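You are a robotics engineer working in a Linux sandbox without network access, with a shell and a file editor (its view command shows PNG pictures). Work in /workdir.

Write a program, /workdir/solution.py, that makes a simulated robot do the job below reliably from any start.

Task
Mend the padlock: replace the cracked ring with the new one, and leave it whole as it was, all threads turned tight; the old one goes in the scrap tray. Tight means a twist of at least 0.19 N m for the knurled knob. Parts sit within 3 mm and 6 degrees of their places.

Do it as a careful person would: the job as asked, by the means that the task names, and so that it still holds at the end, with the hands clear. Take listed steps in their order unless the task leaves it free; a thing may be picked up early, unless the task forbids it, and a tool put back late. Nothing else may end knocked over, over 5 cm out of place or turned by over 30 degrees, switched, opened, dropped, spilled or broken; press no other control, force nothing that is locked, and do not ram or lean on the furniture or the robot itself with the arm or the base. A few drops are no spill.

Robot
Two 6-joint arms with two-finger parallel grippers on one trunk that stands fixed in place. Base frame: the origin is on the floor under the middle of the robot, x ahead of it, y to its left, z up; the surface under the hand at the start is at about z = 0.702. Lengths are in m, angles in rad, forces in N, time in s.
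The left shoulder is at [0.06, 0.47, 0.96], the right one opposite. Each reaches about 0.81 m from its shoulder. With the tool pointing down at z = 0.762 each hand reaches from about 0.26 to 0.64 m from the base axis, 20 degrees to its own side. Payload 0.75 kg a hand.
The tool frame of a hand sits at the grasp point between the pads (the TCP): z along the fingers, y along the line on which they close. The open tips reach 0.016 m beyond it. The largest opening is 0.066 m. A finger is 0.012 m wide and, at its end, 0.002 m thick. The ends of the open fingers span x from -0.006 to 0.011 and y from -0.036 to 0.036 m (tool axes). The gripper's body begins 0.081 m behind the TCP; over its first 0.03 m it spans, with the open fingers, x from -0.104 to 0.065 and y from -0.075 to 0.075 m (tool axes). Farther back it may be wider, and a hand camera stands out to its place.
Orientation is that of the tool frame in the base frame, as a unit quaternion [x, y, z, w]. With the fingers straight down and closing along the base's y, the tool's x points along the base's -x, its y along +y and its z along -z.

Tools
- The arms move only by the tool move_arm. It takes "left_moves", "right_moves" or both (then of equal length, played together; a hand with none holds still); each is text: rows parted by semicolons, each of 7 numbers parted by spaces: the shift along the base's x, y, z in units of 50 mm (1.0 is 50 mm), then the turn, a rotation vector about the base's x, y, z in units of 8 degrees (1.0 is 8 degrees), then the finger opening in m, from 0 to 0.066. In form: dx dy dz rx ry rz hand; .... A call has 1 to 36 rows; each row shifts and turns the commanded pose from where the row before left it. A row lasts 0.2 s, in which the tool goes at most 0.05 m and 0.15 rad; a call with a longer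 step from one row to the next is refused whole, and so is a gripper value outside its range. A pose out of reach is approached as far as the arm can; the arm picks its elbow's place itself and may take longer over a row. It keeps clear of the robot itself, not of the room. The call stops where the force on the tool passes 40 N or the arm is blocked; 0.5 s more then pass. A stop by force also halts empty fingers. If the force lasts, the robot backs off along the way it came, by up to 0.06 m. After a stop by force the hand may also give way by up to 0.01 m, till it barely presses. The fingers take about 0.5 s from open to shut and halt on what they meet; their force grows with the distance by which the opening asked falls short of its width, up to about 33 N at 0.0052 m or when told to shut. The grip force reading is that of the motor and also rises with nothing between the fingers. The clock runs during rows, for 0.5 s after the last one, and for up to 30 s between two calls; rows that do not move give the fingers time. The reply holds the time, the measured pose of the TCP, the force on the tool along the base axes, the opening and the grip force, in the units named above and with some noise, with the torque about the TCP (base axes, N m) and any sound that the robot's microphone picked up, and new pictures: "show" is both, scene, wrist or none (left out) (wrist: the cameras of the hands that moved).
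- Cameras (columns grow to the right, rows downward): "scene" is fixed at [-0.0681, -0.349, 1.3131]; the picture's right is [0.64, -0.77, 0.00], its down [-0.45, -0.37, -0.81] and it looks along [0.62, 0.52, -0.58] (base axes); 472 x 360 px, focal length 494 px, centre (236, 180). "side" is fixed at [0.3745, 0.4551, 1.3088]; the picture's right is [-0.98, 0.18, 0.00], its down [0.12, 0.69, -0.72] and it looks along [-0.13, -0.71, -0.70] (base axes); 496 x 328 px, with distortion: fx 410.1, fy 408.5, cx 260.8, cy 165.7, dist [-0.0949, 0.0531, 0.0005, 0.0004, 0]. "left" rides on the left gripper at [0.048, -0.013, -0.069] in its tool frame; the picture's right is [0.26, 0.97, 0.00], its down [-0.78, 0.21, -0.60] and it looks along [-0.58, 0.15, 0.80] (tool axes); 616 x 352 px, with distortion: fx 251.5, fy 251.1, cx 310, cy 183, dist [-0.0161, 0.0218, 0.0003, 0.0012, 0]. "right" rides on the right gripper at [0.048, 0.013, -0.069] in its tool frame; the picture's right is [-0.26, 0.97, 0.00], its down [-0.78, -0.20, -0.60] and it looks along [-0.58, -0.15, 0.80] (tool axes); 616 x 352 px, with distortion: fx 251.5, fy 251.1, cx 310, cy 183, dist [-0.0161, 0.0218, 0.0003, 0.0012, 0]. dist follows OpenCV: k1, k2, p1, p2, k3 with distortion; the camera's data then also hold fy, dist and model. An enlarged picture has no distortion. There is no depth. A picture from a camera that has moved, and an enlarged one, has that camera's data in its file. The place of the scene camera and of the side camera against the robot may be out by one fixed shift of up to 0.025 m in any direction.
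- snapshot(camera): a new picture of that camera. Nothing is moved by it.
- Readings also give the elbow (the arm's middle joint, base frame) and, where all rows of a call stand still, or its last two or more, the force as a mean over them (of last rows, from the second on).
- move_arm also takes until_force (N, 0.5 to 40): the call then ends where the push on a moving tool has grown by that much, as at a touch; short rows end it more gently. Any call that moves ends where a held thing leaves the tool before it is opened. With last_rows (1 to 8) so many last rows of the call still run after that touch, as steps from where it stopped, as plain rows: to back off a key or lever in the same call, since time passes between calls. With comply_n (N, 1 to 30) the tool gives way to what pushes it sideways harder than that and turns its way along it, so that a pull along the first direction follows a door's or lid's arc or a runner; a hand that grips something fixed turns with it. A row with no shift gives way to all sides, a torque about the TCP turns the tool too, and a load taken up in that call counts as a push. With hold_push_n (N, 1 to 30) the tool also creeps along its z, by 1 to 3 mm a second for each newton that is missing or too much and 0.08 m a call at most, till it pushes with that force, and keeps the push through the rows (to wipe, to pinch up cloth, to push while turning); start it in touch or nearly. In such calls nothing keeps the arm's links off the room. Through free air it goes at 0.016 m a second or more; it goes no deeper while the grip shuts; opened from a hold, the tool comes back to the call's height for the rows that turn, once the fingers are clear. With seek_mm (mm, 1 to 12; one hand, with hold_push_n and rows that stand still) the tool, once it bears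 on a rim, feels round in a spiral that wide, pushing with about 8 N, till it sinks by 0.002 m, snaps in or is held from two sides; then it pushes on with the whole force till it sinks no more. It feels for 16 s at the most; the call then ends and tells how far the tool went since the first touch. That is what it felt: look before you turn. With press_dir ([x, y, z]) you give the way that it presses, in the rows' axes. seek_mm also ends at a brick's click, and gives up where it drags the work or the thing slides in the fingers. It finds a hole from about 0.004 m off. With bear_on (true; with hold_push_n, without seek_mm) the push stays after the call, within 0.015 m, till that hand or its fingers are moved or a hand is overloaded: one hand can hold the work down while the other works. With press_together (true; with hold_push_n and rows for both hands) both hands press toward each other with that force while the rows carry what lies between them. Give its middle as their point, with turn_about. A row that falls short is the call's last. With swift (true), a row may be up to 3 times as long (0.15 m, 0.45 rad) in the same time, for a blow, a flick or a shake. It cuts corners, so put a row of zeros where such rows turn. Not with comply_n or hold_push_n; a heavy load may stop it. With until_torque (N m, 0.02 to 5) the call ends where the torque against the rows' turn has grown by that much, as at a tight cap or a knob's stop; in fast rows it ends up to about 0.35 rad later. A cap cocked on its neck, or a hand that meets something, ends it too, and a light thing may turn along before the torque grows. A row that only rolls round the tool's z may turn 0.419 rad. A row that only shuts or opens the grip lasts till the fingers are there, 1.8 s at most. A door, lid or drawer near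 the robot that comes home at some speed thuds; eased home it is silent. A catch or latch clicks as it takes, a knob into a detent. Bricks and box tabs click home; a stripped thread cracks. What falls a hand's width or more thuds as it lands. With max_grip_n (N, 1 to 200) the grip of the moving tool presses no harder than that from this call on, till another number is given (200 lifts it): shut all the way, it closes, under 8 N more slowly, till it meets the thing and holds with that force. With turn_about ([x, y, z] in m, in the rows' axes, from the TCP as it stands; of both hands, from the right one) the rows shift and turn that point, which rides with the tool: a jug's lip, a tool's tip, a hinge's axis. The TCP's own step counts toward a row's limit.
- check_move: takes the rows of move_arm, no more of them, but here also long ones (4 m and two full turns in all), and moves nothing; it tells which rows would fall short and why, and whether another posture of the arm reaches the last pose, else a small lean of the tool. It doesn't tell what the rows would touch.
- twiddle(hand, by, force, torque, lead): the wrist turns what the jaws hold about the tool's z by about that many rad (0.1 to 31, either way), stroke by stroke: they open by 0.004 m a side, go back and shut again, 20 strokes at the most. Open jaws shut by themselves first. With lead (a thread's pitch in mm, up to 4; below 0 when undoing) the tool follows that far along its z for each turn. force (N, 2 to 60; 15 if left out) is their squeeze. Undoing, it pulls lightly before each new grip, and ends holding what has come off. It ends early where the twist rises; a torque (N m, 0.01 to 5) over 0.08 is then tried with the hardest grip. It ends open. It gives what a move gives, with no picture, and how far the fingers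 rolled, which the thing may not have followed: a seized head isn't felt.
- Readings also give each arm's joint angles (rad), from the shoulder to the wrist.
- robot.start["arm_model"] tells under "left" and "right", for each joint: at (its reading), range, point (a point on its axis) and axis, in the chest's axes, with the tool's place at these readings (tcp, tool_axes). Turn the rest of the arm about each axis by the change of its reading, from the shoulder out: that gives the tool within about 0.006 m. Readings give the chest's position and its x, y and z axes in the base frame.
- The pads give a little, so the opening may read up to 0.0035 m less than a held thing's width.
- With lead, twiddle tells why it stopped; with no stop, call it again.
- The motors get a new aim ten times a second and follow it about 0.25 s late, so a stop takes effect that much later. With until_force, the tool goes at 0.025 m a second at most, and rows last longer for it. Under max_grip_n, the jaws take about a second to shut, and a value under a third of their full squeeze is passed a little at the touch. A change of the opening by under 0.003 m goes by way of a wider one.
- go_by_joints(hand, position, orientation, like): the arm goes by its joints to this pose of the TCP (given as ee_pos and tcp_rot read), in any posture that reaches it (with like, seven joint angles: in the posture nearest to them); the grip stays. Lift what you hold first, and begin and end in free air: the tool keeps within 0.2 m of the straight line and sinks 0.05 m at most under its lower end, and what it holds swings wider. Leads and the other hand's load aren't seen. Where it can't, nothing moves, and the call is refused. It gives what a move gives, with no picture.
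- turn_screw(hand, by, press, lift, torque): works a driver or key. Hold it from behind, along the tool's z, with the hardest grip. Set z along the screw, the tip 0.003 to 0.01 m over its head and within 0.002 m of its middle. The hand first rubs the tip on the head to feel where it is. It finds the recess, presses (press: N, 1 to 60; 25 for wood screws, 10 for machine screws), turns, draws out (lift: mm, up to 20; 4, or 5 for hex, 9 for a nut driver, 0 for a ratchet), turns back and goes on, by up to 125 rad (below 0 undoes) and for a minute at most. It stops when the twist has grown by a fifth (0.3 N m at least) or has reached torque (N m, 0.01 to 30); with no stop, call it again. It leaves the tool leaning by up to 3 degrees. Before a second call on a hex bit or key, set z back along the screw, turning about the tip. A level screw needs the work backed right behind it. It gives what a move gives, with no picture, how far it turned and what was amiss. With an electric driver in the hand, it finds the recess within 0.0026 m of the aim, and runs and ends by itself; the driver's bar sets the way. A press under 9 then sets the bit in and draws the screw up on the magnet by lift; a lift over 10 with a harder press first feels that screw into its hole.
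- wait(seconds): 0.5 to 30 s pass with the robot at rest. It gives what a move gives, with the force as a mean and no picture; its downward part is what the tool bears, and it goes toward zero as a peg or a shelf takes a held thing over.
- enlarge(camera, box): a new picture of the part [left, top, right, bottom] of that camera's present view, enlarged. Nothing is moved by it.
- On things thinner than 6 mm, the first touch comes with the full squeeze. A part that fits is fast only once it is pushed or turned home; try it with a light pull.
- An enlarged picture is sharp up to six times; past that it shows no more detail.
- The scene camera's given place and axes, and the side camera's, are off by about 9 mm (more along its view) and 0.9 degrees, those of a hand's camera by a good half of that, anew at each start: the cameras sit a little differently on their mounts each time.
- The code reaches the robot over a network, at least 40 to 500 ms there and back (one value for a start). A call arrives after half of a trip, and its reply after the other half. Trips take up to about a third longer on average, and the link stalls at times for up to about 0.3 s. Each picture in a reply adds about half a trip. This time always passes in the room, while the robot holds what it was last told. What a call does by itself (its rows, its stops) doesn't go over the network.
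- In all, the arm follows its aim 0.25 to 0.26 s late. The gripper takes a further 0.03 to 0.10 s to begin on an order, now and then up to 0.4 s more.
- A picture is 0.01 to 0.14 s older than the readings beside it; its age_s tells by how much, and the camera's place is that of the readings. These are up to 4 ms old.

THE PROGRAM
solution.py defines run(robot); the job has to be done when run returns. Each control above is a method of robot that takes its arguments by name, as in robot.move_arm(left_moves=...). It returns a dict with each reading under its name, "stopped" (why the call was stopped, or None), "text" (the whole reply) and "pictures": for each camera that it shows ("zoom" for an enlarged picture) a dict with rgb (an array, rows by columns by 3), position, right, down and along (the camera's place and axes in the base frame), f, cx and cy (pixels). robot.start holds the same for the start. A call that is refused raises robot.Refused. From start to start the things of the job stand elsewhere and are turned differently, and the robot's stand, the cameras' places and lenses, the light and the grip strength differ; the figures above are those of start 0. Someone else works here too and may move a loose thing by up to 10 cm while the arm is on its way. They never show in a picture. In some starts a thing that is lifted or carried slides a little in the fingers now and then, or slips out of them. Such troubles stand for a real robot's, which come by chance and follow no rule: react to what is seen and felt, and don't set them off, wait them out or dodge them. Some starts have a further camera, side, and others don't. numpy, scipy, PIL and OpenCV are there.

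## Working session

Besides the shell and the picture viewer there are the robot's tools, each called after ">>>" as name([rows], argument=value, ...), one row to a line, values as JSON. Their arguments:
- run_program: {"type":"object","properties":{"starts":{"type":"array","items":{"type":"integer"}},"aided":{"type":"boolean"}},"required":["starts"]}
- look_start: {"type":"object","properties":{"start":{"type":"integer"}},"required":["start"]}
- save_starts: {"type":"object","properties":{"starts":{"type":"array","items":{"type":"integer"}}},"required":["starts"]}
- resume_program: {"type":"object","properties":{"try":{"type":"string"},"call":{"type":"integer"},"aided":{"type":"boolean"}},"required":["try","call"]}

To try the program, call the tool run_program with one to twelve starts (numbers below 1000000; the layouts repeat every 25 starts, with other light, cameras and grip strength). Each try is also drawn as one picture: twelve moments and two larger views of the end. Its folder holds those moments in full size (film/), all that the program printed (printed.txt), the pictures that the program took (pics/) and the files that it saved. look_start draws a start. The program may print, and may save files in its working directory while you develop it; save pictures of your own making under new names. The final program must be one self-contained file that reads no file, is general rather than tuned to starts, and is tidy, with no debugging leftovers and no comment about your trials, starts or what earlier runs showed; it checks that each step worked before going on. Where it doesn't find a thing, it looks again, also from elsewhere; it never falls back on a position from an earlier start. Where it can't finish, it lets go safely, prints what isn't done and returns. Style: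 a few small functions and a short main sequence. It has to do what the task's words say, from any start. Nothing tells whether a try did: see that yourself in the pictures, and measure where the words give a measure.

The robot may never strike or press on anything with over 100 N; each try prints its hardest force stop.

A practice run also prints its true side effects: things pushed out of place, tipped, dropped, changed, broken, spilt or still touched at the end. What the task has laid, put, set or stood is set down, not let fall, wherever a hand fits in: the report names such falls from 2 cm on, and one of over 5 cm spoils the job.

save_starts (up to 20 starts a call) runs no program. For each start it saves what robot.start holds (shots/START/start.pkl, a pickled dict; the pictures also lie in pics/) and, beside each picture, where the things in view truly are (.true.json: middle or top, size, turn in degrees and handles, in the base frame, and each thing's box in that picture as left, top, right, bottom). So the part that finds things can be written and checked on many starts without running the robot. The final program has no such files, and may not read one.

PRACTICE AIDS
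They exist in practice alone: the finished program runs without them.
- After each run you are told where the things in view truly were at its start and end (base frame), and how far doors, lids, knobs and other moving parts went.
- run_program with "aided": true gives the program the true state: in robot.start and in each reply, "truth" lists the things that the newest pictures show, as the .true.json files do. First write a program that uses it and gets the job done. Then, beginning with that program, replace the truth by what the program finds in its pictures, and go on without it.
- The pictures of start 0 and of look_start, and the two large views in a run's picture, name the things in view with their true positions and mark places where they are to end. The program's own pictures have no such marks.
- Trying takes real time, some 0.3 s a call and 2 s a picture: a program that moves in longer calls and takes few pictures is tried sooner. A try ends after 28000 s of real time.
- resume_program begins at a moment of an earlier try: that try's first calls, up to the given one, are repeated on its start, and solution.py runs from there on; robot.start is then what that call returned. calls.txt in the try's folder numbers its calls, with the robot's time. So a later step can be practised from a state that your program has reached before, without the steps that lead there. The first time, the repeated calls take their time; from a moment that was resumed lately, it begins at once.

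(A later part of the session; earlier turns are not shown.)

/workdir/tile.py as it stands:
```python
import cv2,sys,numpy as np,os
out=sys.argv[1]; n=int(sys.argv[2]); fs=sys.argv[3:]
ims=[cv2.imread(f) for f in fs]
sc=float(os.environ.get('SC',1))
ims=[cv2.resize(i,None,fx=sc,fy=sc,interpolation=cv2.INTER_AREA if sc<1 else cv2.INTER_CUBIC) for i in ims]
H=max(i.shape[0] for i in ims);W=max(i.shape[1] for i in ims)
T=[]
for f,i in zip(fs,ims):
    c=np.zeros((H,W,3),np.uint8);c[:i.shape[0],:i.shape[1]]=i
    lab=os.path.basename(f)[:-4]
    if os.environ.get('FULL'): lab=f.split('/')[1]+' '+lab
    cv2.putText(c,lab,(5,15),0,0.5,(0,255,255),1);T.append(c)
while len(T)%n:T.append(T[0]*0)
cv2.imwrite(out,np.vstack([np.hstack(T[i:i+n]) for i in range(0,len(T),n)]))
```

View /workdir/v/a.png

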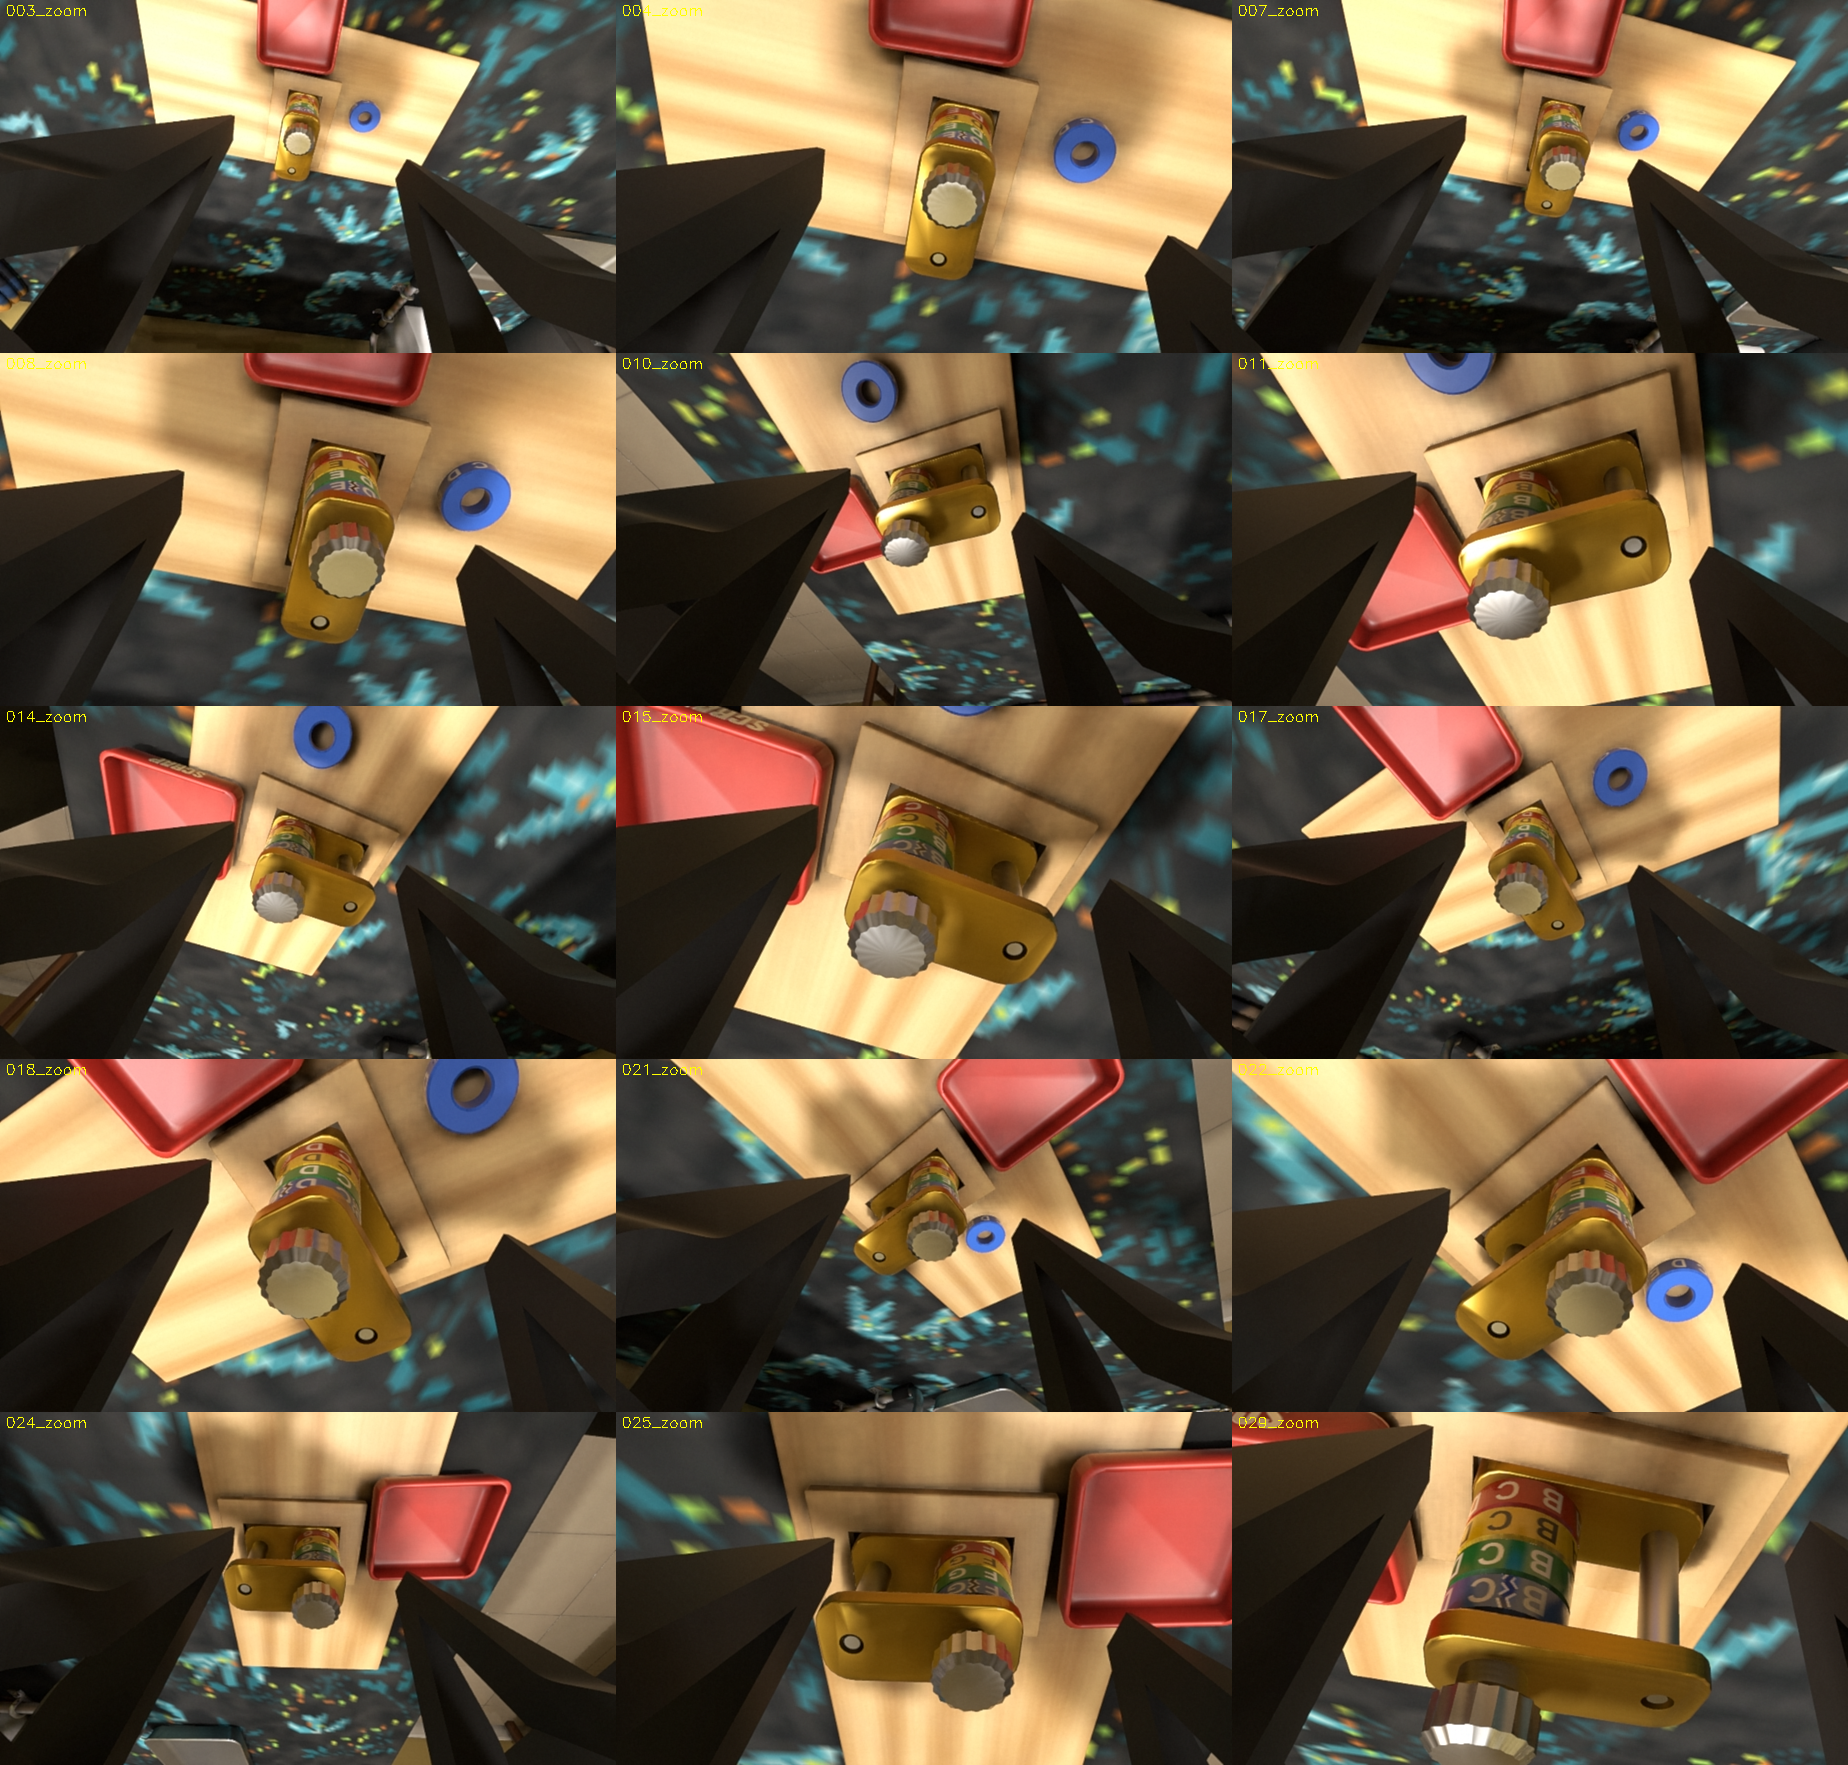

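View /workdir/v/b.png

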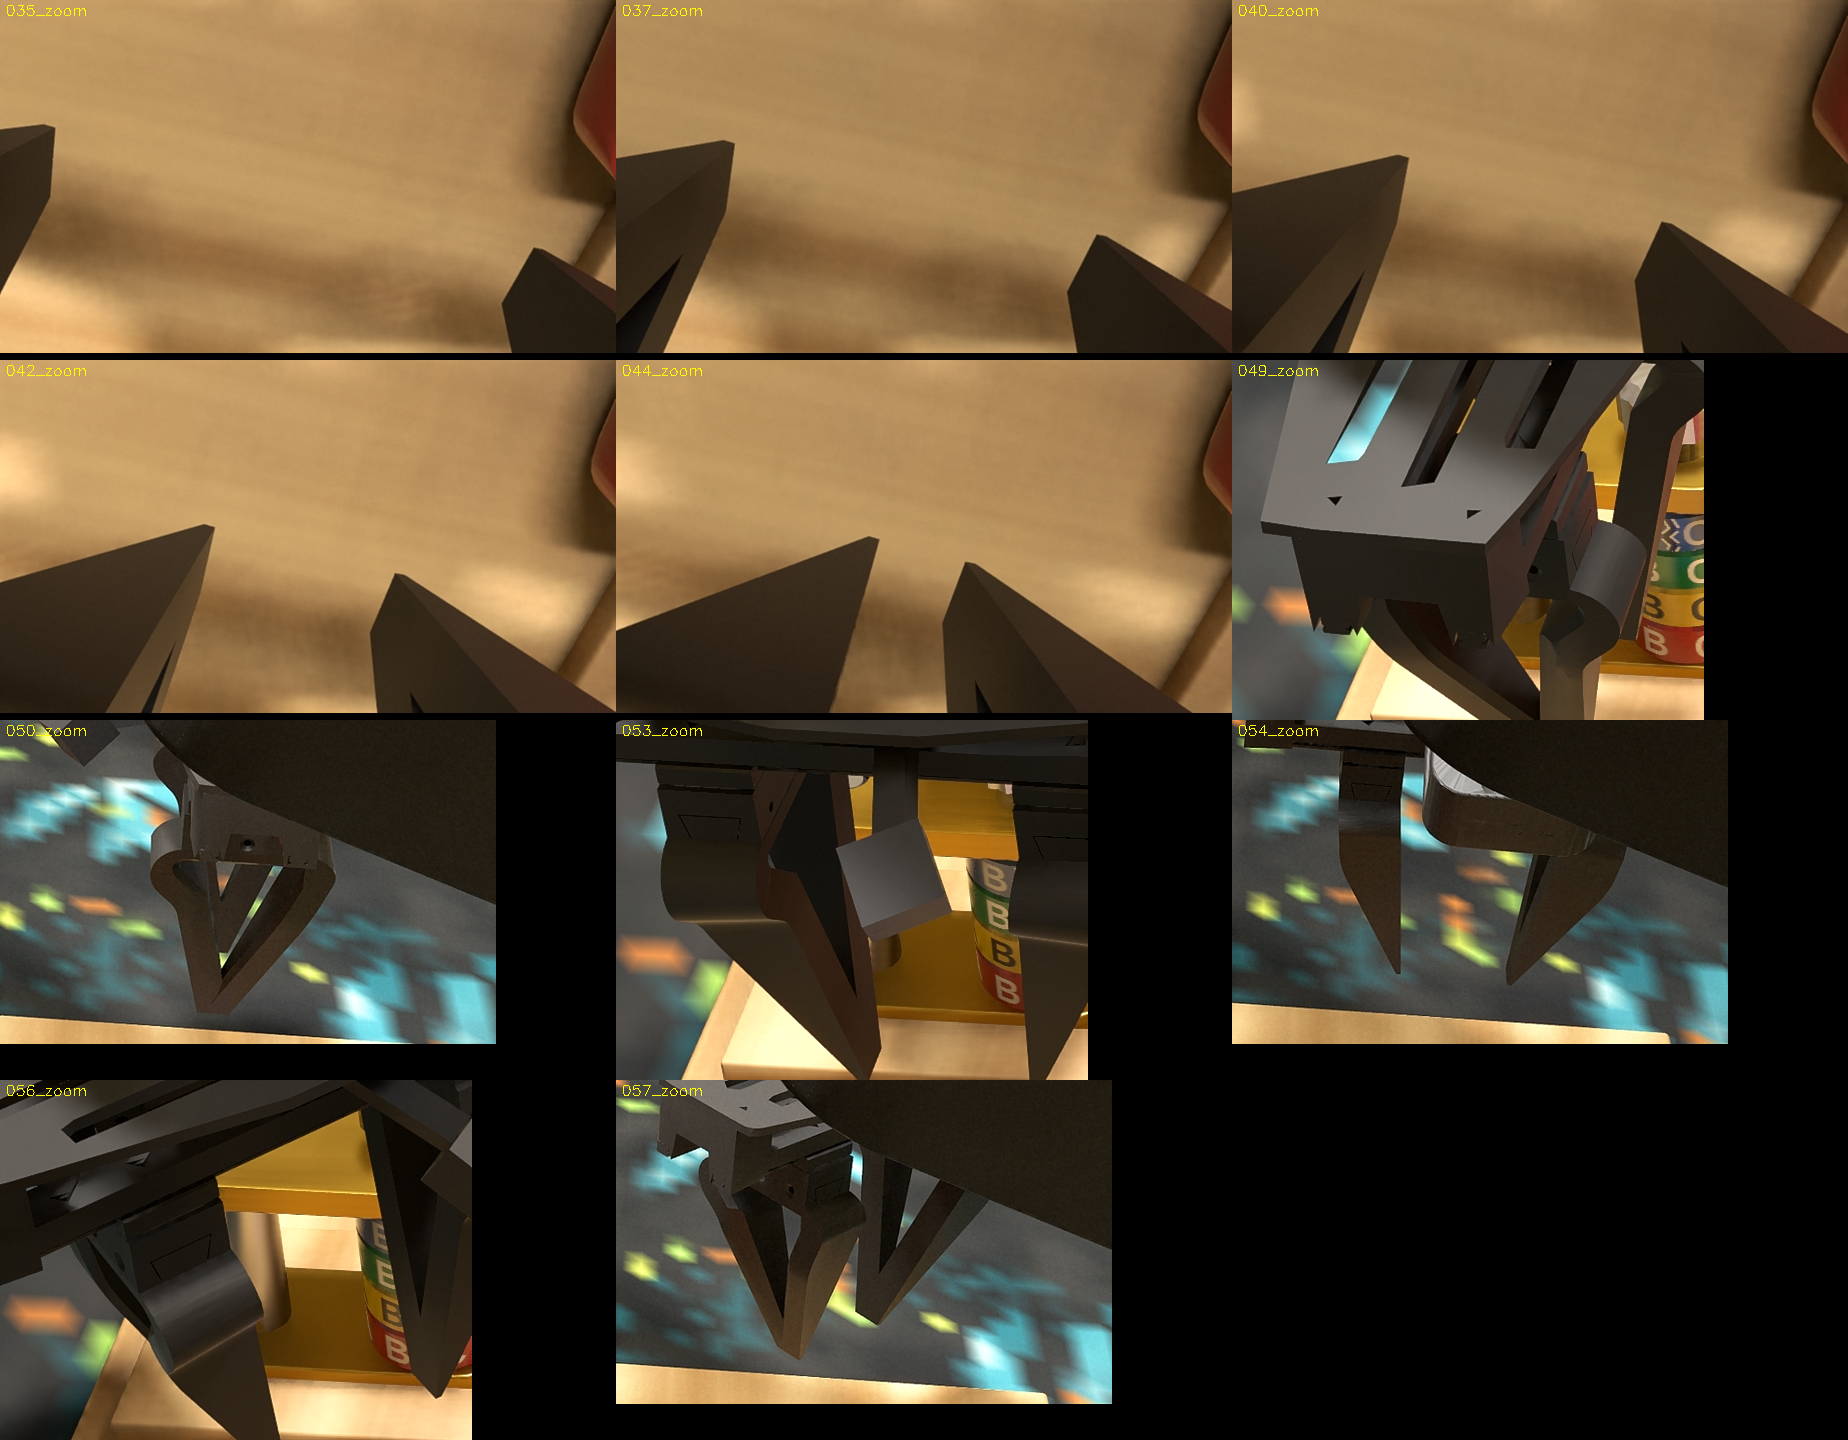

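```bash
cd /workdir; cat > dev/util.py <<'E'
import pickle,numpy as np,cv2,glob
from scipy.spatial.transform import Rotation as Rot
np.set_printoptions(precision=4,suppress=True,linewidth=220)
J=[0,1,3,4,5,6]
def load(n):
    f=glob.glob('/workdir/runs/%03d_*/log.pkl'%n)[0]; return pickle.load(open(f,'rb'))
def fk(m,q,jac=False):
    R=np.eye(3);t=np.array([0,0,.96]);ax=[];pt=[]
    for a,j in zip(q,J):
        p=np.array(m['point'][j]);x=np.array(m['axis'][j]);x=x/np.linalg.norm(x)
        ax.append(R@x);pt.append(R@p+t)
        r=Rot.from_rotvec(x*(a-m['at'][j])).as_matrix()
        t=t+R@(p-r@p);R=R@r
    P=R@m['tcp']+t;Rt=Rot.from_matrix(R@np.array(m['tool_axes']).T).as_matrix()
    if jac: return P,Rt,np.array([np.r_[np.cross(a,P-p),a] for a,p in zip(ax,pt)]).T
    return P,Rt
def ik(m,p,R,q):
    q=np.array(q,float)
    for i in range(30):
        P,Rt,Jc=fk(m,q,True)
        e=np.r_[p-P,Rot.from_matrix(R@Rt.T).as_rotvec()]
        q+=np.linalg.solve(Jc.T@Jc+1e-7*np.eye(6),Jc.T@e)
        if abs(e).max()<1e-7:break
    return q
E
cat > a2.py <<'E'
import sys;sys.path.insert(0,'dev')
from util import *
L=load(4);m=L[0][2]['arm_model']['left']
for n,k,r in L[1:]:
    if n=='note':
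        if r['text']=='cmd' and k['h']=='left': cp,cR=k['p'],k['R']
        elif r['text']!='cmd': print(r['text'])
        continue
    if 'left_ee_pos' in r and ('left_moves' in k or n=='wait'):
        q=np.array(r['left_joint angles'])[J]; qc=ik(m,cp,cR,q)
        print('%5.1f'%r['time'],np.round((np.array(r['left_ee_pos'])-cp)*1000,1),np.round(qc*1000).astype(int),np.round((q-qc)*1000,1),r['left_force'])
E
python3 a2.py
```

```text
  4.6 [-2.4  6.5 -3.1] [ 793  365 1508    1 1269  792] [-6.2 -9.  26.  -2.6 -4.3 -1.2] [-1.7, 2.5, -0.8]
  6.4 [-3.1  6.2 -1.4] [ 793  541 1466    1 1135  792] [-3.7 -9.9 24.6 -2.6 -1.1  2.3] [-1.4, 2.4, 0.7]
 11.2 [-6.4  0.5 -1.6] [  620   614  1409    -1  1119 -1475] [ 0.2  5.6 -1.7 17.8 28.2 -8.9] [-1.8, 2.0, 0.2]
 13.6 [-0.5  2.2 -9.3] [ 645  540 1542   -1 1060 -752] [-11.   30.8 -18.5  19.6  22.3 -23.1] [3.1, -1.7, -1.1]
 16.0 [-1.3  2.9 -8.5] [ 700  511 1594    0 1037    1] [ -7.   19.7  -1.9  14.    4.6 -15.1] [1.7, -2.0, -0.8]
 19.6 [-2.3  5.1 -2.5] [ 780  615 1408    1 1119 1477] [  1.9  -3.7  15.9 -14.9   2.    7. ] [-1.8, 2.5, -0.4]
 21.9 [-6.8 -0.1 -2.2] [ 767  702 1247    1 1192 2162] [ 15.3   0.7   4.1 -14.7  15.9  11.1] [-2.9, 2.6, 0.1]
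 28.1 [-6.6  0.5 -6.4] [  476   457  1715   305   870 -1282] [-0.7 15.5  0.5 14.2 23.5 -3.2] [-0.7, 0.3, -0.5]
 29.4 [-2.  -1.8  2.4] [  476   559  1742   343   750 -1338] [-0.7  0.4 -8.6 16.5 23.2 -8.2] [-0.1, -0.6, 0.3]
 31.0 [ -7.9   0.9 -12.1] [  476   422  1697   292   922 -1262] [ -2.7  27.2   2.7  18.8  22.2 -14.4] [-0.2, 0.0, -1.0]
 34.6 [-1.  7. -3.] [ 912  725 1134    1 1283  911] [ -4.2 -15.1  36.7  -2.6 -15.9  -3.2] [-2.6, 3.2, -0.3]
 36.2 [-7.4  3.3 -3.9] [ 883  905 1110    1 1127  882] [  8.9 -10.7  37.9  -3.7 -15.5  13.1] [-2.3, 3.6, 1.0]
 37.2 [-7.2  3.2 -3.8] [ 883  905 1110    1 1127  882] [  8.9 -10.7  37.9  -3.7 -15.5  13.1] [-3.0, 3.3, 0.8]
 38.6 [-6.5  2.4 -3.9] [ 883  905 1110    1 1127  882] [  6.9 -10.7  36.9  -3.7 -20.5  13.1] [-1.8, 1.1, 0.2]
 40.1 [-6.   2.9 -3.9] [ 883  905 1110    1 1127  882] [  6.9 -10.7  36.9  -7.7 -19.5  13.1] [-2.6, 2.5, 0.9]
 41.5 [-5.1  1.6 -3.9] [ 883  905 1110    1 1127  882] [  6.9  -7.7  29.9  -5.7 -19.5  12.1] [0.3, 0.1, -0.3]
 42.9 [-5.4  2.  -4. ] [ 883  905 1110    1 1127  882] [  6.9  -7.7  29.9  -5.7 -17.5  10.1] [-0.6, 1.0, -0.2]
 44.6 [ -6.1   3.4 -19.9] [ 883  776 1040    1 1326  882] [  6.9  23.4  22.6  -7.6 -12.3   7.9] [-1.1, -0.5, -2.1]
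 46.8 [-0.7  1.4 -5.3] [ 542  391 1723    0 1029  541] [-1.4 12.   0.4 -0.5  1.1  1.7] [3.0, -2.1, -1.7]
 48.2 [2.5 3.4 2.3] [ 562  519 1744    1  880  561] [-9.2 -8.7  7.4 -0.6 -7.1 -9. ] [0.9, -0.1, 0.9]
 52.1 [-4.2  3.4 -0.9] [  562   519  1744    -1   880 -1009] [-9.4 -0.7  5.4 19.8 17.1 -7.3] [-2.9, 0.9, -0.4]
 54.6 [-2.5  2.5 -1. ] [ 562  519 1744    0  880 -224] [ -9.3  -0.7   5.4  21.2   7.8 -22.2] [0.3, 0.3, -0.1]
 57.2 [-5.6  0.8 -9.1] [ 542  408 1733    1 1001  541] [  5.6  10.7  18.1  -0.5 -13.2  -2.3] [1.5, -0.3, -1.4]
 58.8 [-2.8  5.6 -2.8] [ 720  581 1432    1 1129  719] [ -2.7 -11.8  30.5  -5.6 -15.1   2.3] [-2.3, 1.9, 0.4]
steps
 59.6 [-3.3  4.3 -2.5] [ 717  585 1424    1 1133  716] [ -0.  -11.5  30.   -5.6 -13.8   5. ] [-1.9, 2.0, -0.6]
 60.4 [-4.   3.4 -2.4] [ 714  590 1416    1 1137  713] [  2.7 -11.2  27.5  -5.6 -14.6   7.7] [-2.7, 2.6, -0.1]
 61.2 [-4.9  2.3 -2.5] [ 712  595 1407    1 1140  711] [  5.3 -10.   28.1  -5.6 -14.4  10.4] [-2.9, 2.9, 0.2]
 62.0 [-5.7  1.4 -2.1] [ 709  600 1398    1 1144  708] [  7.  -11.8  27.8  -5.6 -13.3  13.1] [-1.9, 1.6, 0.7]
 62.9 [-5.4  0.4 -2.8] [ 706  605 1389    1 1148  705] [  7.6  -7.7  24.5  -5.6 -12.2  13.7] [-2.6, 2.1, 0.7]
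 63.8 [-5.2  2.1 -2.3] [ 704  610 1381    1 1152  703] [  5.3 -10.6  27.4  -5.6 -14.1  13.3] [-2.8, 2.3, 0.2]
 64.6 [-5.3  1.7 -2.5] [ 701  615 1372    1 1156  700] [  5.9 -10.5  26.3  -5.6 -13.1  11.9] [-2.7, 1.0, 0.5]
 65.4 [-5.4  2.1 -2.6] [ 699  620 1363    1 1160  697] [  4.5 -12.5  30.3  -5.6 -15.1  11.5] [-2.9, 1.6, -0.7]
 66.2 [-3.2  2.  -2.8] [ 701  615 1372    1 1156  700] [  1.9  -5.5  21.3  -5.6 -11.1   8.9] [-1.6, -1.0, 0.2]
 67.0 [-0.6  1.7 -2.7] [ 704  610 1381    1 1152  703] [-0.7 -0.6 12.4 -5.6 -9.1  6.3] [1.6, 0.1, 0.3]
 67.8 [-0.4  3.2 -5. ] [ 706  605 1389    1 1148  705] [-3.4  4.3 11.5 -5.6 -8.2  3.7] [1.6, -2.3, -0.3]
 68.6 [ 0.7  3.8 -6.8] [ 709  600 1398    1 1144  708] [-6.   9.2  8.8 -5.6 -8.3  2.1] [2.9, -1.5, -0.6]
 69.4 [ 0.8  4.7 -8.8] [ 712  595 1407    1 1140  711] [-6.7 14.   8.1 -5.6 -9.4  1.4] [2.6, -2.2, -0.1]
 70.2 [  0.9   5.1 -10. ] [ 714  590 1416    1 1137  713] [-7.3 16.8  5.5 -5.6 -5.6  0.7] [3.3, -2.3, 0.8]
 71.0 [  0.1   4.5 -10.4] [ 717  585 1424    1 1133  716] [-5.  16.5  7.  -5.6 -6.8  3. ] [2.3, -2.7, -0.8]
 71.9 [  0.8   4.  -10.1] [ 720  581 1432    1 1129  719] [-5.7 19.2  2.5 -5.6 -7.1  2.3] [2.8, -3.1, -0.6]
 72.7 [  0.8   4.3 -10.5] [ 722  576 1441    1 1125  721] [ -5.5  18.9   6.1  -5.6 -10.4   1.6] [3.9, -2.6, -0.7]
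 73.5 [ 0.2  4.5 -9.9] [ 725  571 1449    1 1122  724] [-6.2 16.6  7.8 -5.6 -9.7  1.9] [3.5, -3.4, -0.2]
 74.3 [ -0.2   3.8 -10.6] [ 728  567 1457    1 1118  727] [ -4.   18.2   6.6  -5.6 -10.1   3.1] [3.4, -2.4, -1.0]
 75.1 [ 0.   4.5 -9.4] [ 731  562 1466    1 1115  730] [-4.7 15.8  7.4 -5.6 -7.5  1.4] [3.7, -2.6, -1.1]
 75.9 [-0.3  3.6 -9.7] [ 734  558 1474    1 1111  732] [-2.5 16.4  6.3 -5.6 -8.   4.6] [4.2, -3.4, -0.5]
 76.7 [  0.2   3.9 -10.2] [ 736  553 1482    1 1107  735] [-5.3 17.9  7.2 -5.6 -7.4  2.8] [2.6, -2.8, -0.9]
 77.5 [ 0.5  4.3 -9.2] [ 739  549 1490    1 1104  738] [-6.2 16.4  6.2 -5.6 -5.9  1.9] [3.5, -3.8, -0.7]
 78.3 [ 0.3  4.1 -8.9] [ 742  544 1498    1 1100  741] [-5.  14.9  6.3 -5.6 -7.5  3.1] [2.1, -1.9, -0.9]
 79.2 [-1.7  4.  -8.9] [ 739  549 1490    1 1104  738] [ -2.2  10.4  14.2  -5.6 -10.9   5.9] [0.7, -2.5, -0.5]
 80.0 [-3.8  4.1 -8.8] [ 736  553 1482    1 1107  735] [  0.7   5.9  22.2  -5.6 -14.4   9.8] [0.3, 0.7, -1.1]
 80.8 [-5.3  3.6 -7.3] [ 734  558 1474    1 1111  732] [  3.5   1.4  25.3  -5.6 -11.   12.6] [-1.5, 0.5, -0.6]
 81.6 [-6.2  3.2 -6. ] [ 731  562 1466    1 1115  730] [  6.3  -3.2  28.4  -5.6 -11.5  14.4] [-2.4, 1.3, -1.3]
 82.4 [-6.5  1.8 -3.2] [ 728  567 1457    1 1118  727] [  9.   -7.8  26.6  -3.6 -10.1  11.1] [-2.7, 1.2, -0.8]
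 83.2 [-5.2  2.3 -2.2] [ 725  571 1449    1 1122  724] [  4.8 -11.4  27.8  -2.6 -11.7   8.9] [-2.1, 1.8, 0.1]
 84.0 [-6.   1.3 -2.8] [ 722  576 1441    1 1125  721] [  7.5  -9.1  27.1  -2.6 -13.4   9.6] [-2.3, 2.3, 0.2]
 84.8 [-5.6  1.2 -3. ] [ 720  581 1432    1 1129  719] [  6.3  -8.8  24.5  -2.6 -12.1  11.3] [-2.7, 1.7, 0.9]
 85.6 [-4.3  0.4 -2.9] [ 717  577 1440    1 1126  716] [ 6.4 -4.6 17.2 -2.6 -8.9 10.4] [-0.7, 0.1, 0.5]
 86.4 [-2.3 -0.3 -3.5] [ 714  573 1447    1 1123  712] [ 3.5  1.4  9.9 -2.6 -8.6  8.6] [0.3, -0.9, 0.4]
 87.2 [-2.5 -0.7 -4.4] [ 710  569 1454    1 1119  709] [ 5.6  3.5  6.7 -2.6 -7.5  9.7] [2.4, -2.4, 0.2]
 88.1 [-3.3  0.5 -6.4] [ 707  565 1462    1 1116  706] [ 4.8  7.5  9.5 -2.6 -8.3  9.9] [2.1, -2.0, -0.3]
 88.9 [-4.7  0.  -8.9] [ 704  561 1469    1 1113  703] [ 8.  11.5 11.4 -2.6 -8.2 13. ] [1.7, -2.9, -0.7]
 89.7 [ -4.2   0.7 -10.3] [ 701  557 1476    1 1110  700] [ 4.2 15.4 11.4 -2.6 -9.1 10.2] [3.4, -3.0, -1.1]
 90.5 [-4.8  0.5 -9.5] [ 698  553 1483    1 1107  697] [ 5.4 12.4 11.4 -2.6 -7.1 10.4] [3.1, -2.3, -0.3]
 91.3 [-3.8  0.9 -9.1] [ 694  549 1490    1 1104  693] [ 3.6 13.3 11.5 -2.6 -8.1  8.7] [2.1, -2.1, -1.0]
 92.1 [-3.8  3.  -9. ] [ 698  553 1483    1 1107  697] [  0.4   9.4  18.4  -2.6 -11.1   5.4] [-0.1, 0.0, -0.7]
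 92.9 [-3.9  5.1 -8.9] [ 701  557 1476    1 1110  700] [ -2.8   3.4  25.4  -0.6 -12.1   2.2] [-0.9, 0.9, -1.3]
 93.7 [-3.7  6.9 -7.7] [ 704  561 1469    1 1113  703] [ -6.   -0.5  28.4  -0.6 -12.2  -1. ] [-1.7, -0.1, -1.2]
 94.5 [-2.2  7.3 -5.5] [ 707  565 1462    1 1116  706] [ -9.2  -4.5  27.5  -0.6 -11.3  -3.1] [-1.5, 1.6, -0.1]
 95.4 [-2.   6.9 -3.9] [ 710  569 1454    1 1119  709] [ -8.4  -8.5  27.7  -0.6 -11.5  -2.3] [-2.3, 2.5, 0.4]
 96.2 [-1.5  6.  -2.3] [ 714  573 1447    1 1123  712] [ -6.5  -8.6  23.9  -0.6 -10.6  -0.4] [-2.3, 2.2, 0.4]
 97.0 [-1.6  6.  -1.9] [ 717  577 1440    1 1126  716] [ -6.6 -11.6  26.2  -0.6 -10.9   0.4] [-1.8, 2.1, 0.9]
 97.8 [-0.7  6.1 -2.4] [ 720  581 1432    1 1129  719] [ -7.7  -8.8  23.5  -0.6 -10.1  -1.7] [-1.7, 1.1, 0.1]
 98.6 [-1.2  6.2 -2. ] [ 723  585 1425    1 1132  722] [ -6.8  -8.9  24.9  -0.6 -10.4  -0.8] [-1.9, 2.7, 0.0]
 99.4 [-1.5  6.5 -2.7] [ 726  589 1418    1 1136  725] [ -6.9 -10.1  27.4  -0.6 -13.7  -1.8] [-2.6, 3.3, -0.1]
100.2 [-1.8  7.2 -2.2] [ 729  593 1410    1 1139  728] [ -8.  -12.3  30.   -0.6 -13.   -3.9] [-2.4, 3.7, -0.7]
101.0 [-0.8  6.2 -3.1] [ 732  598 1402    1 1142  731] [ -8.   -7.5  25.6  -0.6 -11.4  -2.9] [-3.0, 2.0, -0.3]
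101.8 [-1.3  6.5 -2.7] [ 735  602 1395    1 1146  734] [ -7.   -9.8  27.3  -0.6 -11.8  -3. ] [-2.7, 2.7, 0.3]
102.7 [-1.7  6.4 -2.2] [ 738  606 1387    1 1149  737] [ -7.  -11.1  28.   -0.6 -13.3  -2. ] [-2.8, 1.8, 0.2]
103.5 [-0.7  6.8 -2.3] [ 741  610 1379    1 1153  740] [-10.  -10.4  25.8  -0.6 -11.7  -3. ] [-3.6, 3.8, 0.4]
104.3 [-1.   6.8 -2.3] [ 744  615 1371    1 1156  743] [ -9.   -8.8  24.7  -0.6 -11.3  -2.9] [-2.5, 2.6, 0.0]
105.1 [-1.   4.3 -2.3] [ 741  610 1379    1 1153  740] [-4.  -4.4 16.8 -0.6 -5.7  2. ] [-0.8, 0.0, 1.1]
105.9 [-0.5  1.8 -2.2] [ 738  606 1387    1 1149  737] [-1.  -0.1  9.  -0.6 -6.3  5. ] [1.0, -1.4, 0.2]
106.7 [-1.2  0.5 -3.9] [ 735  602 1395    1 1146  734] [ 2.   4.2  6.3 -0.6 -5.8  8. ] [2.3, -2.1, 0.6]
107.5 [-2.6 -0.5 -5.8] [ 732  598 1402    1 1142  731] [ 5.   8.5  5.6 -0.6 -6.4 11.1] [2.4, -2.7, 0.6]
108.3 [-3.5 -0.6 -8.2] [ 729  593 1410    1 1139  728] [ 6.  12.7  7.  -0.6 -6.  10.1] [1.9, -1.6, 0.1]
109.1 [ -4.2   0.  -10.5] [ 726  589 1418    1 1136  725] [ 7.1 16.9  8.4 -0.6 -8.7 10.2] [2.8, -2.8, 0.0]
109.9 [ -4.1  -0.6 -11.6] [ 723  585 1425    1 1132  722] [ 7.2 21.1  5.9 -0.6 -8.4 11.2] [2.0, -3.3, -1.2]
110.8 [ -3.7  -0.1 -11.3] [ 720  581 1432    1 1129  719] [  4.3  19.2   7.5  -0.6 -10.1   9.3] [2.3, -1.7, -0.7]
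111.6 [ -3.6   0.  -11. ] [ 720  578 1430    1 1134  719] [  4.3  15.2  11.6  -0.6 -13.1   9.3] [1.8, -2.0, -1.4]
112.4 [ -4.2   0.5 -12.5] [ 720  575 1428    1 1139  719] [  4.3  17.1  13.7  -0.6 -15.2   9.3] [1.9, -1.8, -1.1]
113.2 [ -5.2   1.5 -13.5] [ 720  572 1426    1 1144  719] [  4.3  18.   15.9  -0.6 -11.3   9.3] [0.9, -0.2, -1.6]
114.0 [ -5.3   1.7 -12.5] [ 720  569 1424    1 1149  719] [  4.3  15.9  18.2  -0.6 -13.4   9.3] [0.8, -1.6, -0.9]
114.8 [ -6.    2.4 -13.4] [ 720  566 1422    1 1154  719] [  4.3  16.7  20.5  -0.6 -11.5   9.3] [0.6, -0.3, -0.4]
115.6 [ -6.2   2.8 -14.3] [ 720  564 1419    1 1160  719] [  4.3  15.5  22.8  -0.6 -12.6   9.3] [1.2, -1.6, -1.9]
116.4 [ -6.8   3.3 -15.2] [ 720  561 1417    1 1165  719] [  4.3  18.3  23.2  -0.6 -10.8   9.3] [-0.3, -0.6, -1.9]
117.2 [ -6.7   3.1 -15.5] [ 720  558 1414    1 1170  719] [  4.3  20.   21.6  -0.6 -10.9   9.3] [-0.1, -0.9, -1.3]
118.1 [ -6.4   2.9 -13.2] [ 720  561 1417    1 1165  719] [ 4.3 17.3 19.2 -0.6 -5.8  9.3] [0.0, -0.9, -1.2]
118.9 [ -5.6   2.5 -11. ] [ 720  564 1419    1 1160  719] [ 4.3 12.5 16.8 -0.6 -4.6  7.3] [0.1, -1.4, -1.4]
119.7 [-4.6  1.8 -8.7] [ 720  566 1422    1 1154  719] [ 4.3  9.7 14.5 -0.6 -6.5  7.3] [-0.2, -0.8, -0.7]
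120.5 [-3.4  0.5 -6.8] [ 720  569 1424    1 1149  719] [ 4.3  6.9 12.2 -0.6 -8.4  7.3] [0.9, -1.3, -0.2]
121.3 [-2.9  0.4 -5. ] [ 720  572 1426    1 1144  719] [ 3.3  4.   9.9 -0.6 -8.3  7.3] [1.9, -1.7, 0.1]
122.1 [-2.1 -0.1 -2.9] [ 720  575 1428    1 1139  719] [ 3.3  1.1  7.7 -0.6 -6.2  7.3] [1.0, -2.0, -0.3]
122.9 [-1.6 -0.5 -1.2] [ 720  578 1430    1 1134  719] [ 3.3 -1.8  7.6 -0.6 -7.1  7.3] [1.7, -0.5, 1.2]
123.7 [-1.4 -0.6 -0.3] [ 720  581 1432    1 1129  719] [  3.3  -4.8   9.5  -0.6 -10.1   7.3] [-0.1, -0.5, 0.8]
124.5 [-1.1 -0.8  1.5] [ 720  584 1435    1 1124  719] [ 3.3 -7.7  8.5 -0.6 -7.1  7.3] [0.3, -1.3, 0.8]
125.3 [-0.8 -1.2  2.2] [ 720  587 1437    1 1119  719] [ 3.3 -8.7  6.5 -0.6 -7.1  7.3] [-0.1, -1.0, 0.4]
126.2 [-0.9 -0.9  2.3] [ 720  590 1438    1 1114  719] [ 3.3 -8.8  8.5 -0.6 -7.1  7.3] [0.4, -0.5, 1.2]
127.0 [-1.  -0.3  2.1] [ 720  593 1440    1 1109  719] [ 3.3 -9.8  9.6 -0.6 -8.1  7.4] [1.0, 0.1, 0.5]
127.8 [-0.8 -0.7  2. ] [ 720  596 1442    1 1104  719] [ 3.3 -9.9  7.8 -0.6 -8.2  7.4] [0.8, -0.2, 0.8]
128.6 [-0.9 -1.   1.9] [ 720  599 1444    1 1099  719] [ 3.3 -7.1  7.9 -0.6 -8.2  7.4] [-0.2, -0.4, 0.9]
129.4 [-0.9 -0.6  3.1] [ 720  602 1446    1 1094  719] [  3.3 -10.2   8.2  -0.6  -7.3   7.4] [-0.5, -0.2, 0.9]
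130.2 [-0.9 -0.5  2.9] [ 720  605 1448    1 1089  719] [  3.3 -12.4   9.5  -0.6  -7.4   7.4] [0.6, -0.7, 1.3]
131.0 [-1.3 -0.1  0.7] [ 720  602 1446    1 1094  719] [  3.3  -9.2  11.2  -0.6 -10.3   7.4] [0.3, 0.4, -0.2]
131.8 [-2.1  0.5 -1.5] [ 720  599 1444    1 1099  719] [  3.3  -6.1  12.9  -0.6 -10.2   7.4] [-0.8, -0.9, -0.1]
132.6 [-2.6  1.  -3.5] [ 720  596 1442    1 1104  719] [  3.3  -0.9  14.8  -0.6 -11.2   7.4] [-0.1, 0.0, 0.5]
133.6 [-3.5  1.9 -5.5] [ 720  593 1440    1 1109  719] [  1.3   0.2  18.6  -0.6 -13.1   7.4] [0.8, 0.0, -0.4]
134.4 [-4.3  3.  -7.6] [ 720  590 1438    1 1114  719] [  1.3   3.2  20.5  -0.6 -11.1   7.3] [0.3, 0.5, -0.3]
135.2 [-4.5  3.3 -9.5] [ 720  587 1437    1 1119  719] [  1.3   6.3  20.5  -0.6 -14.1   7.3] [-0.2, -1.2, 0.5]
136.0 [ -5.2   3.5 -11.3] [ 720  584 1435    1 1124  719] [  1.3   9.3  22.5  -0.6 -14.1   5.3] [0.0, -0.2, -0.1]
136.8 [ -6.    4.3 -13. ] [ 720  581 1432    1 1129  719] [  1.3  12.2  24.5  -0.6 -12.1   5.3] [-0.7, 0.4, -0.3]
137.6 [ -4.6   5.8 -10.8] [ 723  586 1424   -9 1141  727] [ -2.4   7.3  26.4  -0.7 -11.9  -0.5] [-1.0, 0.7, -1.5]
138.4 [-2.8  5.6 -7.4] [ 727  591 1415  -19 1153  734] [-6.1  2.2 21.3  3.  -9.9 -8.2] [-1.4, 1.3, 0.0]
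139.2 [-1.9  6.7 -5.6] [ 731  596 1406  -29 1165  742] [ -7.8  -3.   25.3   0.6 -10.9  -6.6] [-2.5, 2.4, -0.7]
140.0 [-1.5  6.2 -3.2] [ 734  601 1397  -38 1177  749] [ -8.4  -8.2  25.4   0.  -11.   -4.8] [-2.3, 3.4, 0.0]
140.8 [-1.3  4.8 -3.5] [ 731  596 1406  -29 1165  742] [-2.8 -3.  16.3 -6.4 -3.9  3.4] [-0.9, 1.2, 0.3]
141.7 [-0.5  2.4 -3.4] [ 727  591 1415  -19 1153  734] [  0.9   2.2   7.3 -11.   -4.9  10.8] [2.1, -1.5, 0.0]
142.5 [-2.7 -0.3 -5.8] [ 723  586 1424   -9 1141  727] [ 4.6  7.3  5.4  0.3 -6.9 10.5] [2.1, -1.3, -0.4]
143.3 [-2.5 -0.5 -6.2] [ 720  581 1432    1 1129  719] [ 6.3 12.2 -1.5 -5.6  1.9 12.3] [2.4, -2.4, -0.4]
144.1 [-3.6 -0.8 -9.3] [ 716  576 1441   11 1117  711] [ 7.  17.1  3.7 -1.7 -3.3  6.5] [2.1, -2.4, -0.3]
144.9 [-4.4  0.1 -9.9] [ 712  571 1450   21 1106  702] [ 8.7 17.   6.9 -6.9 -4.6  9.8] [3.2, -3.1, -0.9]
145.7 [ -3.7  -0.2 -10.6] [ 708  566 1459   31 1094  694] [  7.5  16.7  11.3  -5.4 -14.   15.4] [2.0, -2.9, -1.1]
146.5 [ -3.2   0.3 -10.5] [ 705  562 1467   42 1083  685] [ 5.3 19.3  2.6 -4.  -2.5 11.3] [1.7, -2.1, -1.4]
147.3 [ -3.5   2.1 -10.5] [ 708  566 1459   31 1094  694] [ 0.5 14.7 11.3  1.6 -8.   2.4] [1.6, -1.7, -1.4]
148.1 [ -4.4   4.  -10.2] [ 712  571 1450   21 1106  702] [-3.3 10.  19.9  7.1 -9.6 -6.2] [-0.9, 0.5, -1.2]
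148.9 [ -3.4   5.9 -10.2] [ 716  576 1441   11 1117  711] [ -7.    5.1  28.7   5.3 -17.3 -10.5] [-0.2, 1.0, -1.0]
149.9 [-1.9  7.4 -7.3] [ 720  581 1432    1 1129  719] [ -9.7   0.2  26.5  -0.6 -14.1   0.3] [-1.5, 1.1, -0.6]
150.8 [-2.4  4.9 -4.3] [ 717  586 1422    9 1143  712] [ -4.5  -5.4  26.6   0.8 -13.6   7.2] [-2.8, 2.1, 0.4]
151.6 [-2.8  4.2 -2.6] [ 713  592 1412   18 1156  705] [ -1.3  -7.2  23.8  -3.7 -11.2   8.8] [-3.4, 3.0, -0.2]
152.4 [-3.4  3.5 -2.2] [ 710  598 1402   26 1170  699] [  1.9 -12.1  29.1  -7.  -14.8   8.2] [-3.0, 2.2, 0.5]
153.2 [-4.2  2.6 -1.6] [ 707  604 1392   34 1183  693] [  5.1 -12.   27.5  -8.2 -12.5  14.4] [-2.6, 2.9, 1.3]
154.0 [-4.   2.5 -2.1] [ 710  598 1402   26 1170  699] [ 1.9 -5.1 15.1 -0.   1.2  6.2] [-2.8, 2.9, -0.5]
154.8 [-0.1  1.5 -2.3] [ 713  592 1412   18 1156  705] [-1.3  0.8  6.8 -1.7 -6.2 -0.2] [1.1, -1.4, 1.2]
155.6 [-0.2  3.  -5.7] [ 717  586 1422    9 1143  712] [-4.5  6.6  8.6  2.8 -8.6 -6.8] [1.6, -1.0, -0.4]
156.4 [ 1.2  4.1 -8.2] [ 720  581 1432    1 1129  719] [ -7.7  12.2   7.5  -0.6 -10.1  -4.7] [2.9, -2.0, 0.3]
157.3 [  0.1   4.4 -10.3] [ 723  575 1443   -8 1116  726] [-6.  16.8  7.5 -3.7 -8.6  0.2] [3.1, -2.6, -0.5]
158.2 [ -0.1   4.3 -10.3] [ 726  570 1453  -17 1102  733] [-7.3 18.3  4.5  1.3 -4.3 -2.1] [3.0, -1.6, -1.0]
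159.0 [ 0.2  4.7 -9.9] [ 730  564 1462  -26 1089  741] [-8.6 16.8  5.6  2.5 -2.9 -0.8] [3.6, -2.1, -1.1]
159.8 [  0.    4.6 -10.5] [ 733  559 1472  -36 1076  749] [-9.  19.1  4.7  4.9 -3.7 -4.6] [3.1, -1.8, -0.7]
160.6 [ -1.6   5.2 -10.5] [ 730  564 1462  -26 1089  741] [-5.6 13.8 15.6 -1.5 -9.9  3.2] [1.0, -0.1, -0.4]
161.4 [ -3.4   5.6 -10.3] [ 726  570 1453  -17 1102  733] [ -2.3   8.3  24.5  -5.7 -15.3  10.9] [0.6, 0.0, -0.1]
162.3 [-4.4  4.6 -7.7] [ 723  575 1443   -8 1116  726] [  1.    2.8  25.5  -7.7 -10.6  11.2] [-1.9, 0.8, -1.2]
163.1 [-5.1  3.3 -5.6] [ 720  581 1432    1 1129  719] [  4.3  -2.8  26.5  -7.6 -12.1  14.3] [-3.2, 2.4, -0.1]
163.9 [-5.4  2.  -4.5] [ 720  581 1432    1 1129  731] [ 4.3 -2.8 23.5 -0.6 -8.1 -4.7] [-1.5, 1.1, 0.3]
164.8 [-5.4  2.3 -3.7] [ 720  581 1432    1 1129  743] [ 4.3 -2.8 19.5 -0.6 -3.1 -2.7] [-2.2, 2.3, -0.4]
165.6 [-3.8  0.7 -3.9] [ 720  581 1432    1 1129  755] [  4.3  -2.7  19.5  -0.6 -14.1  -4.7] [-0.3, -0.2, -0.5]
166.4 [-4.   1.  -3.9] [ 720  581 1433    1 1129  767] [  4.3  -2.7  19.5  -0.6 -12.1  -5.6] [-0.8, 1.6, -0.6]
167.2 [-3.9  1.1 -3.8] [ 720  581 1432    1 1129  755] [  4.3  -2.7  19.5  -0.6 -12.1   6.3] [-1.5, 0.3, -0.3]
168.0 [-3.8  1.1 -3.8] [ 720  581 1432    1 1129  743] [  4.3  -2.8  17.5  -0.6 -12.1  11.3] [-0.6, 0.5, -0.1]
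168.8 [-3.8  1.1 -3.8] [ 720  581 1432    1 1129  731] [  4.3  -2.8  17.5  -0.6 -12.1  11.3] [-0.7, -0.8, 0.5]
169.6 [-3.7  1.1 -3.8] [ 720  581 1432    1 1129  719] [  4.3  -2.8  17.5  -2.6 -12.1  11.3] [-0.7, 0.5, -0.6]
170.4 [-3.6  1.1 -3.8] [ 720  581 1432    1 1129  707] [  3.3  -2.8  17.5  -2.6 -12.1   9.3] [-1.4, 1.4, -0.3]
171.2 [-3.5  1.1 -3.8] [ 720  581 1432    1 1129  695] [  3.3  -2.8  17.5  -2.6 -12.1  10.3] [-0.3, -0.2, 0.3]
172.0 [-3.5  1.2 -3.8] [ 720  581 1432    1 1129  683] [  3.3  -2.8  17.5  -2.6 -12.1  12.3] [0.2, 0.5, -0.3]
172.8 [-3.4  1.2 -3.8] [ 720  581 1432    1 1129  671] [  3.3  -2.8  17.5  -2.5 -12.1   6.3] [-0.5, -0.1, -0.1]
173.7 [-3.6  1.3 -3.6] [ 720  581 1432    1 1129  683] [  3.3  -2.8  17.5  -2.6 -12.1  -5.7] [-0.9, 0.6, 0.6]
174.5 [-3.5  1.3 -3.6] [ 720  581 1432    1 1129  695] [  3.3  -2.8  17.5  -2.6 -12.1  -1.7] [-0.4, 0.5, 0.2]
175.3 [-3.5  1.3 -3.6] [ 720  581 1432    1 1129  707] [  3.3  -2.8  17.5  -2.6 -12.1  -6.7] [-0.4, 0.2, -0.3]
176.1 [-3.4  1.4 -3.6] [ 720  581 1432    1 1129  719] [  3.3  -2.8  17.5  -2.6 -12.1  -2.7] [-0.6, -0.3, 0.3]
177.7 [-3.4  1.4 -3.6] [ 720  581 1432    1 1129  719] [  3.3  -2.8  17.5  -2.6 -12.1  -1.7] [0.3, 0.2, 0.1]
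180.3 [-3.3  1.5 -3.7] [ 720  581 1432    1 1129  719] [  3.3  -2.8  17.5  -2.6 -12.1  -1.7] [-0.3, 0.6, 0.9]
185.9 [-2.8  1.7 -3.8] [ 720  581 1432    1 1129  719] [  1.3  -2.8  17.5  -2.6 -12.1  -1.7] [-0.1, -1.0, 0.2]
196.5 [-2.5  2.1 -3.9] [ 720  581 1432    1 1129  719] [  1.3  -1.8  17.5  -2.6 -12.1  -1.7] [-0.4, 0.6, 0.3]
217.1 [-2.1  2.5 -4. ] [ 720  581 1432    1 1129  719] [ -0.7  -1.8  17.5  -2.6 -12.1   0.3] [-0.1, -0.4, -0.7]
```

```bash
cd /workdir; P=runs/004_start2/pics; SC=2 python3 tile.py v/a.png 1 $P/029_zoom.png $P/025_zoom.png; SC=1.5 python3 tile.py v/b.png 2 $P/00[3-7]_{left,zoom}.png 2>/dev/null; ls $P | head -30
```

```text
000_left.json
000_left.png
000_right.json
000_right.png
000_scene.json
000_scene.png
000_side.json
000_side.png
002_left.json
002_left.png
003_zoom.json
003_zoom.png
004_zoom.json
004_zoom.png
005_left.json
005_left.png
007_zoom.json
007_zoom.png
008_zoom.json
008_zoom.png
009_left.json
009_left.png
010_zoom.json
010_zoom.png
011_zoom.json
011_zoom.png
013_left.json
013_left.png
014_zoom.json
014_zoom.png
```

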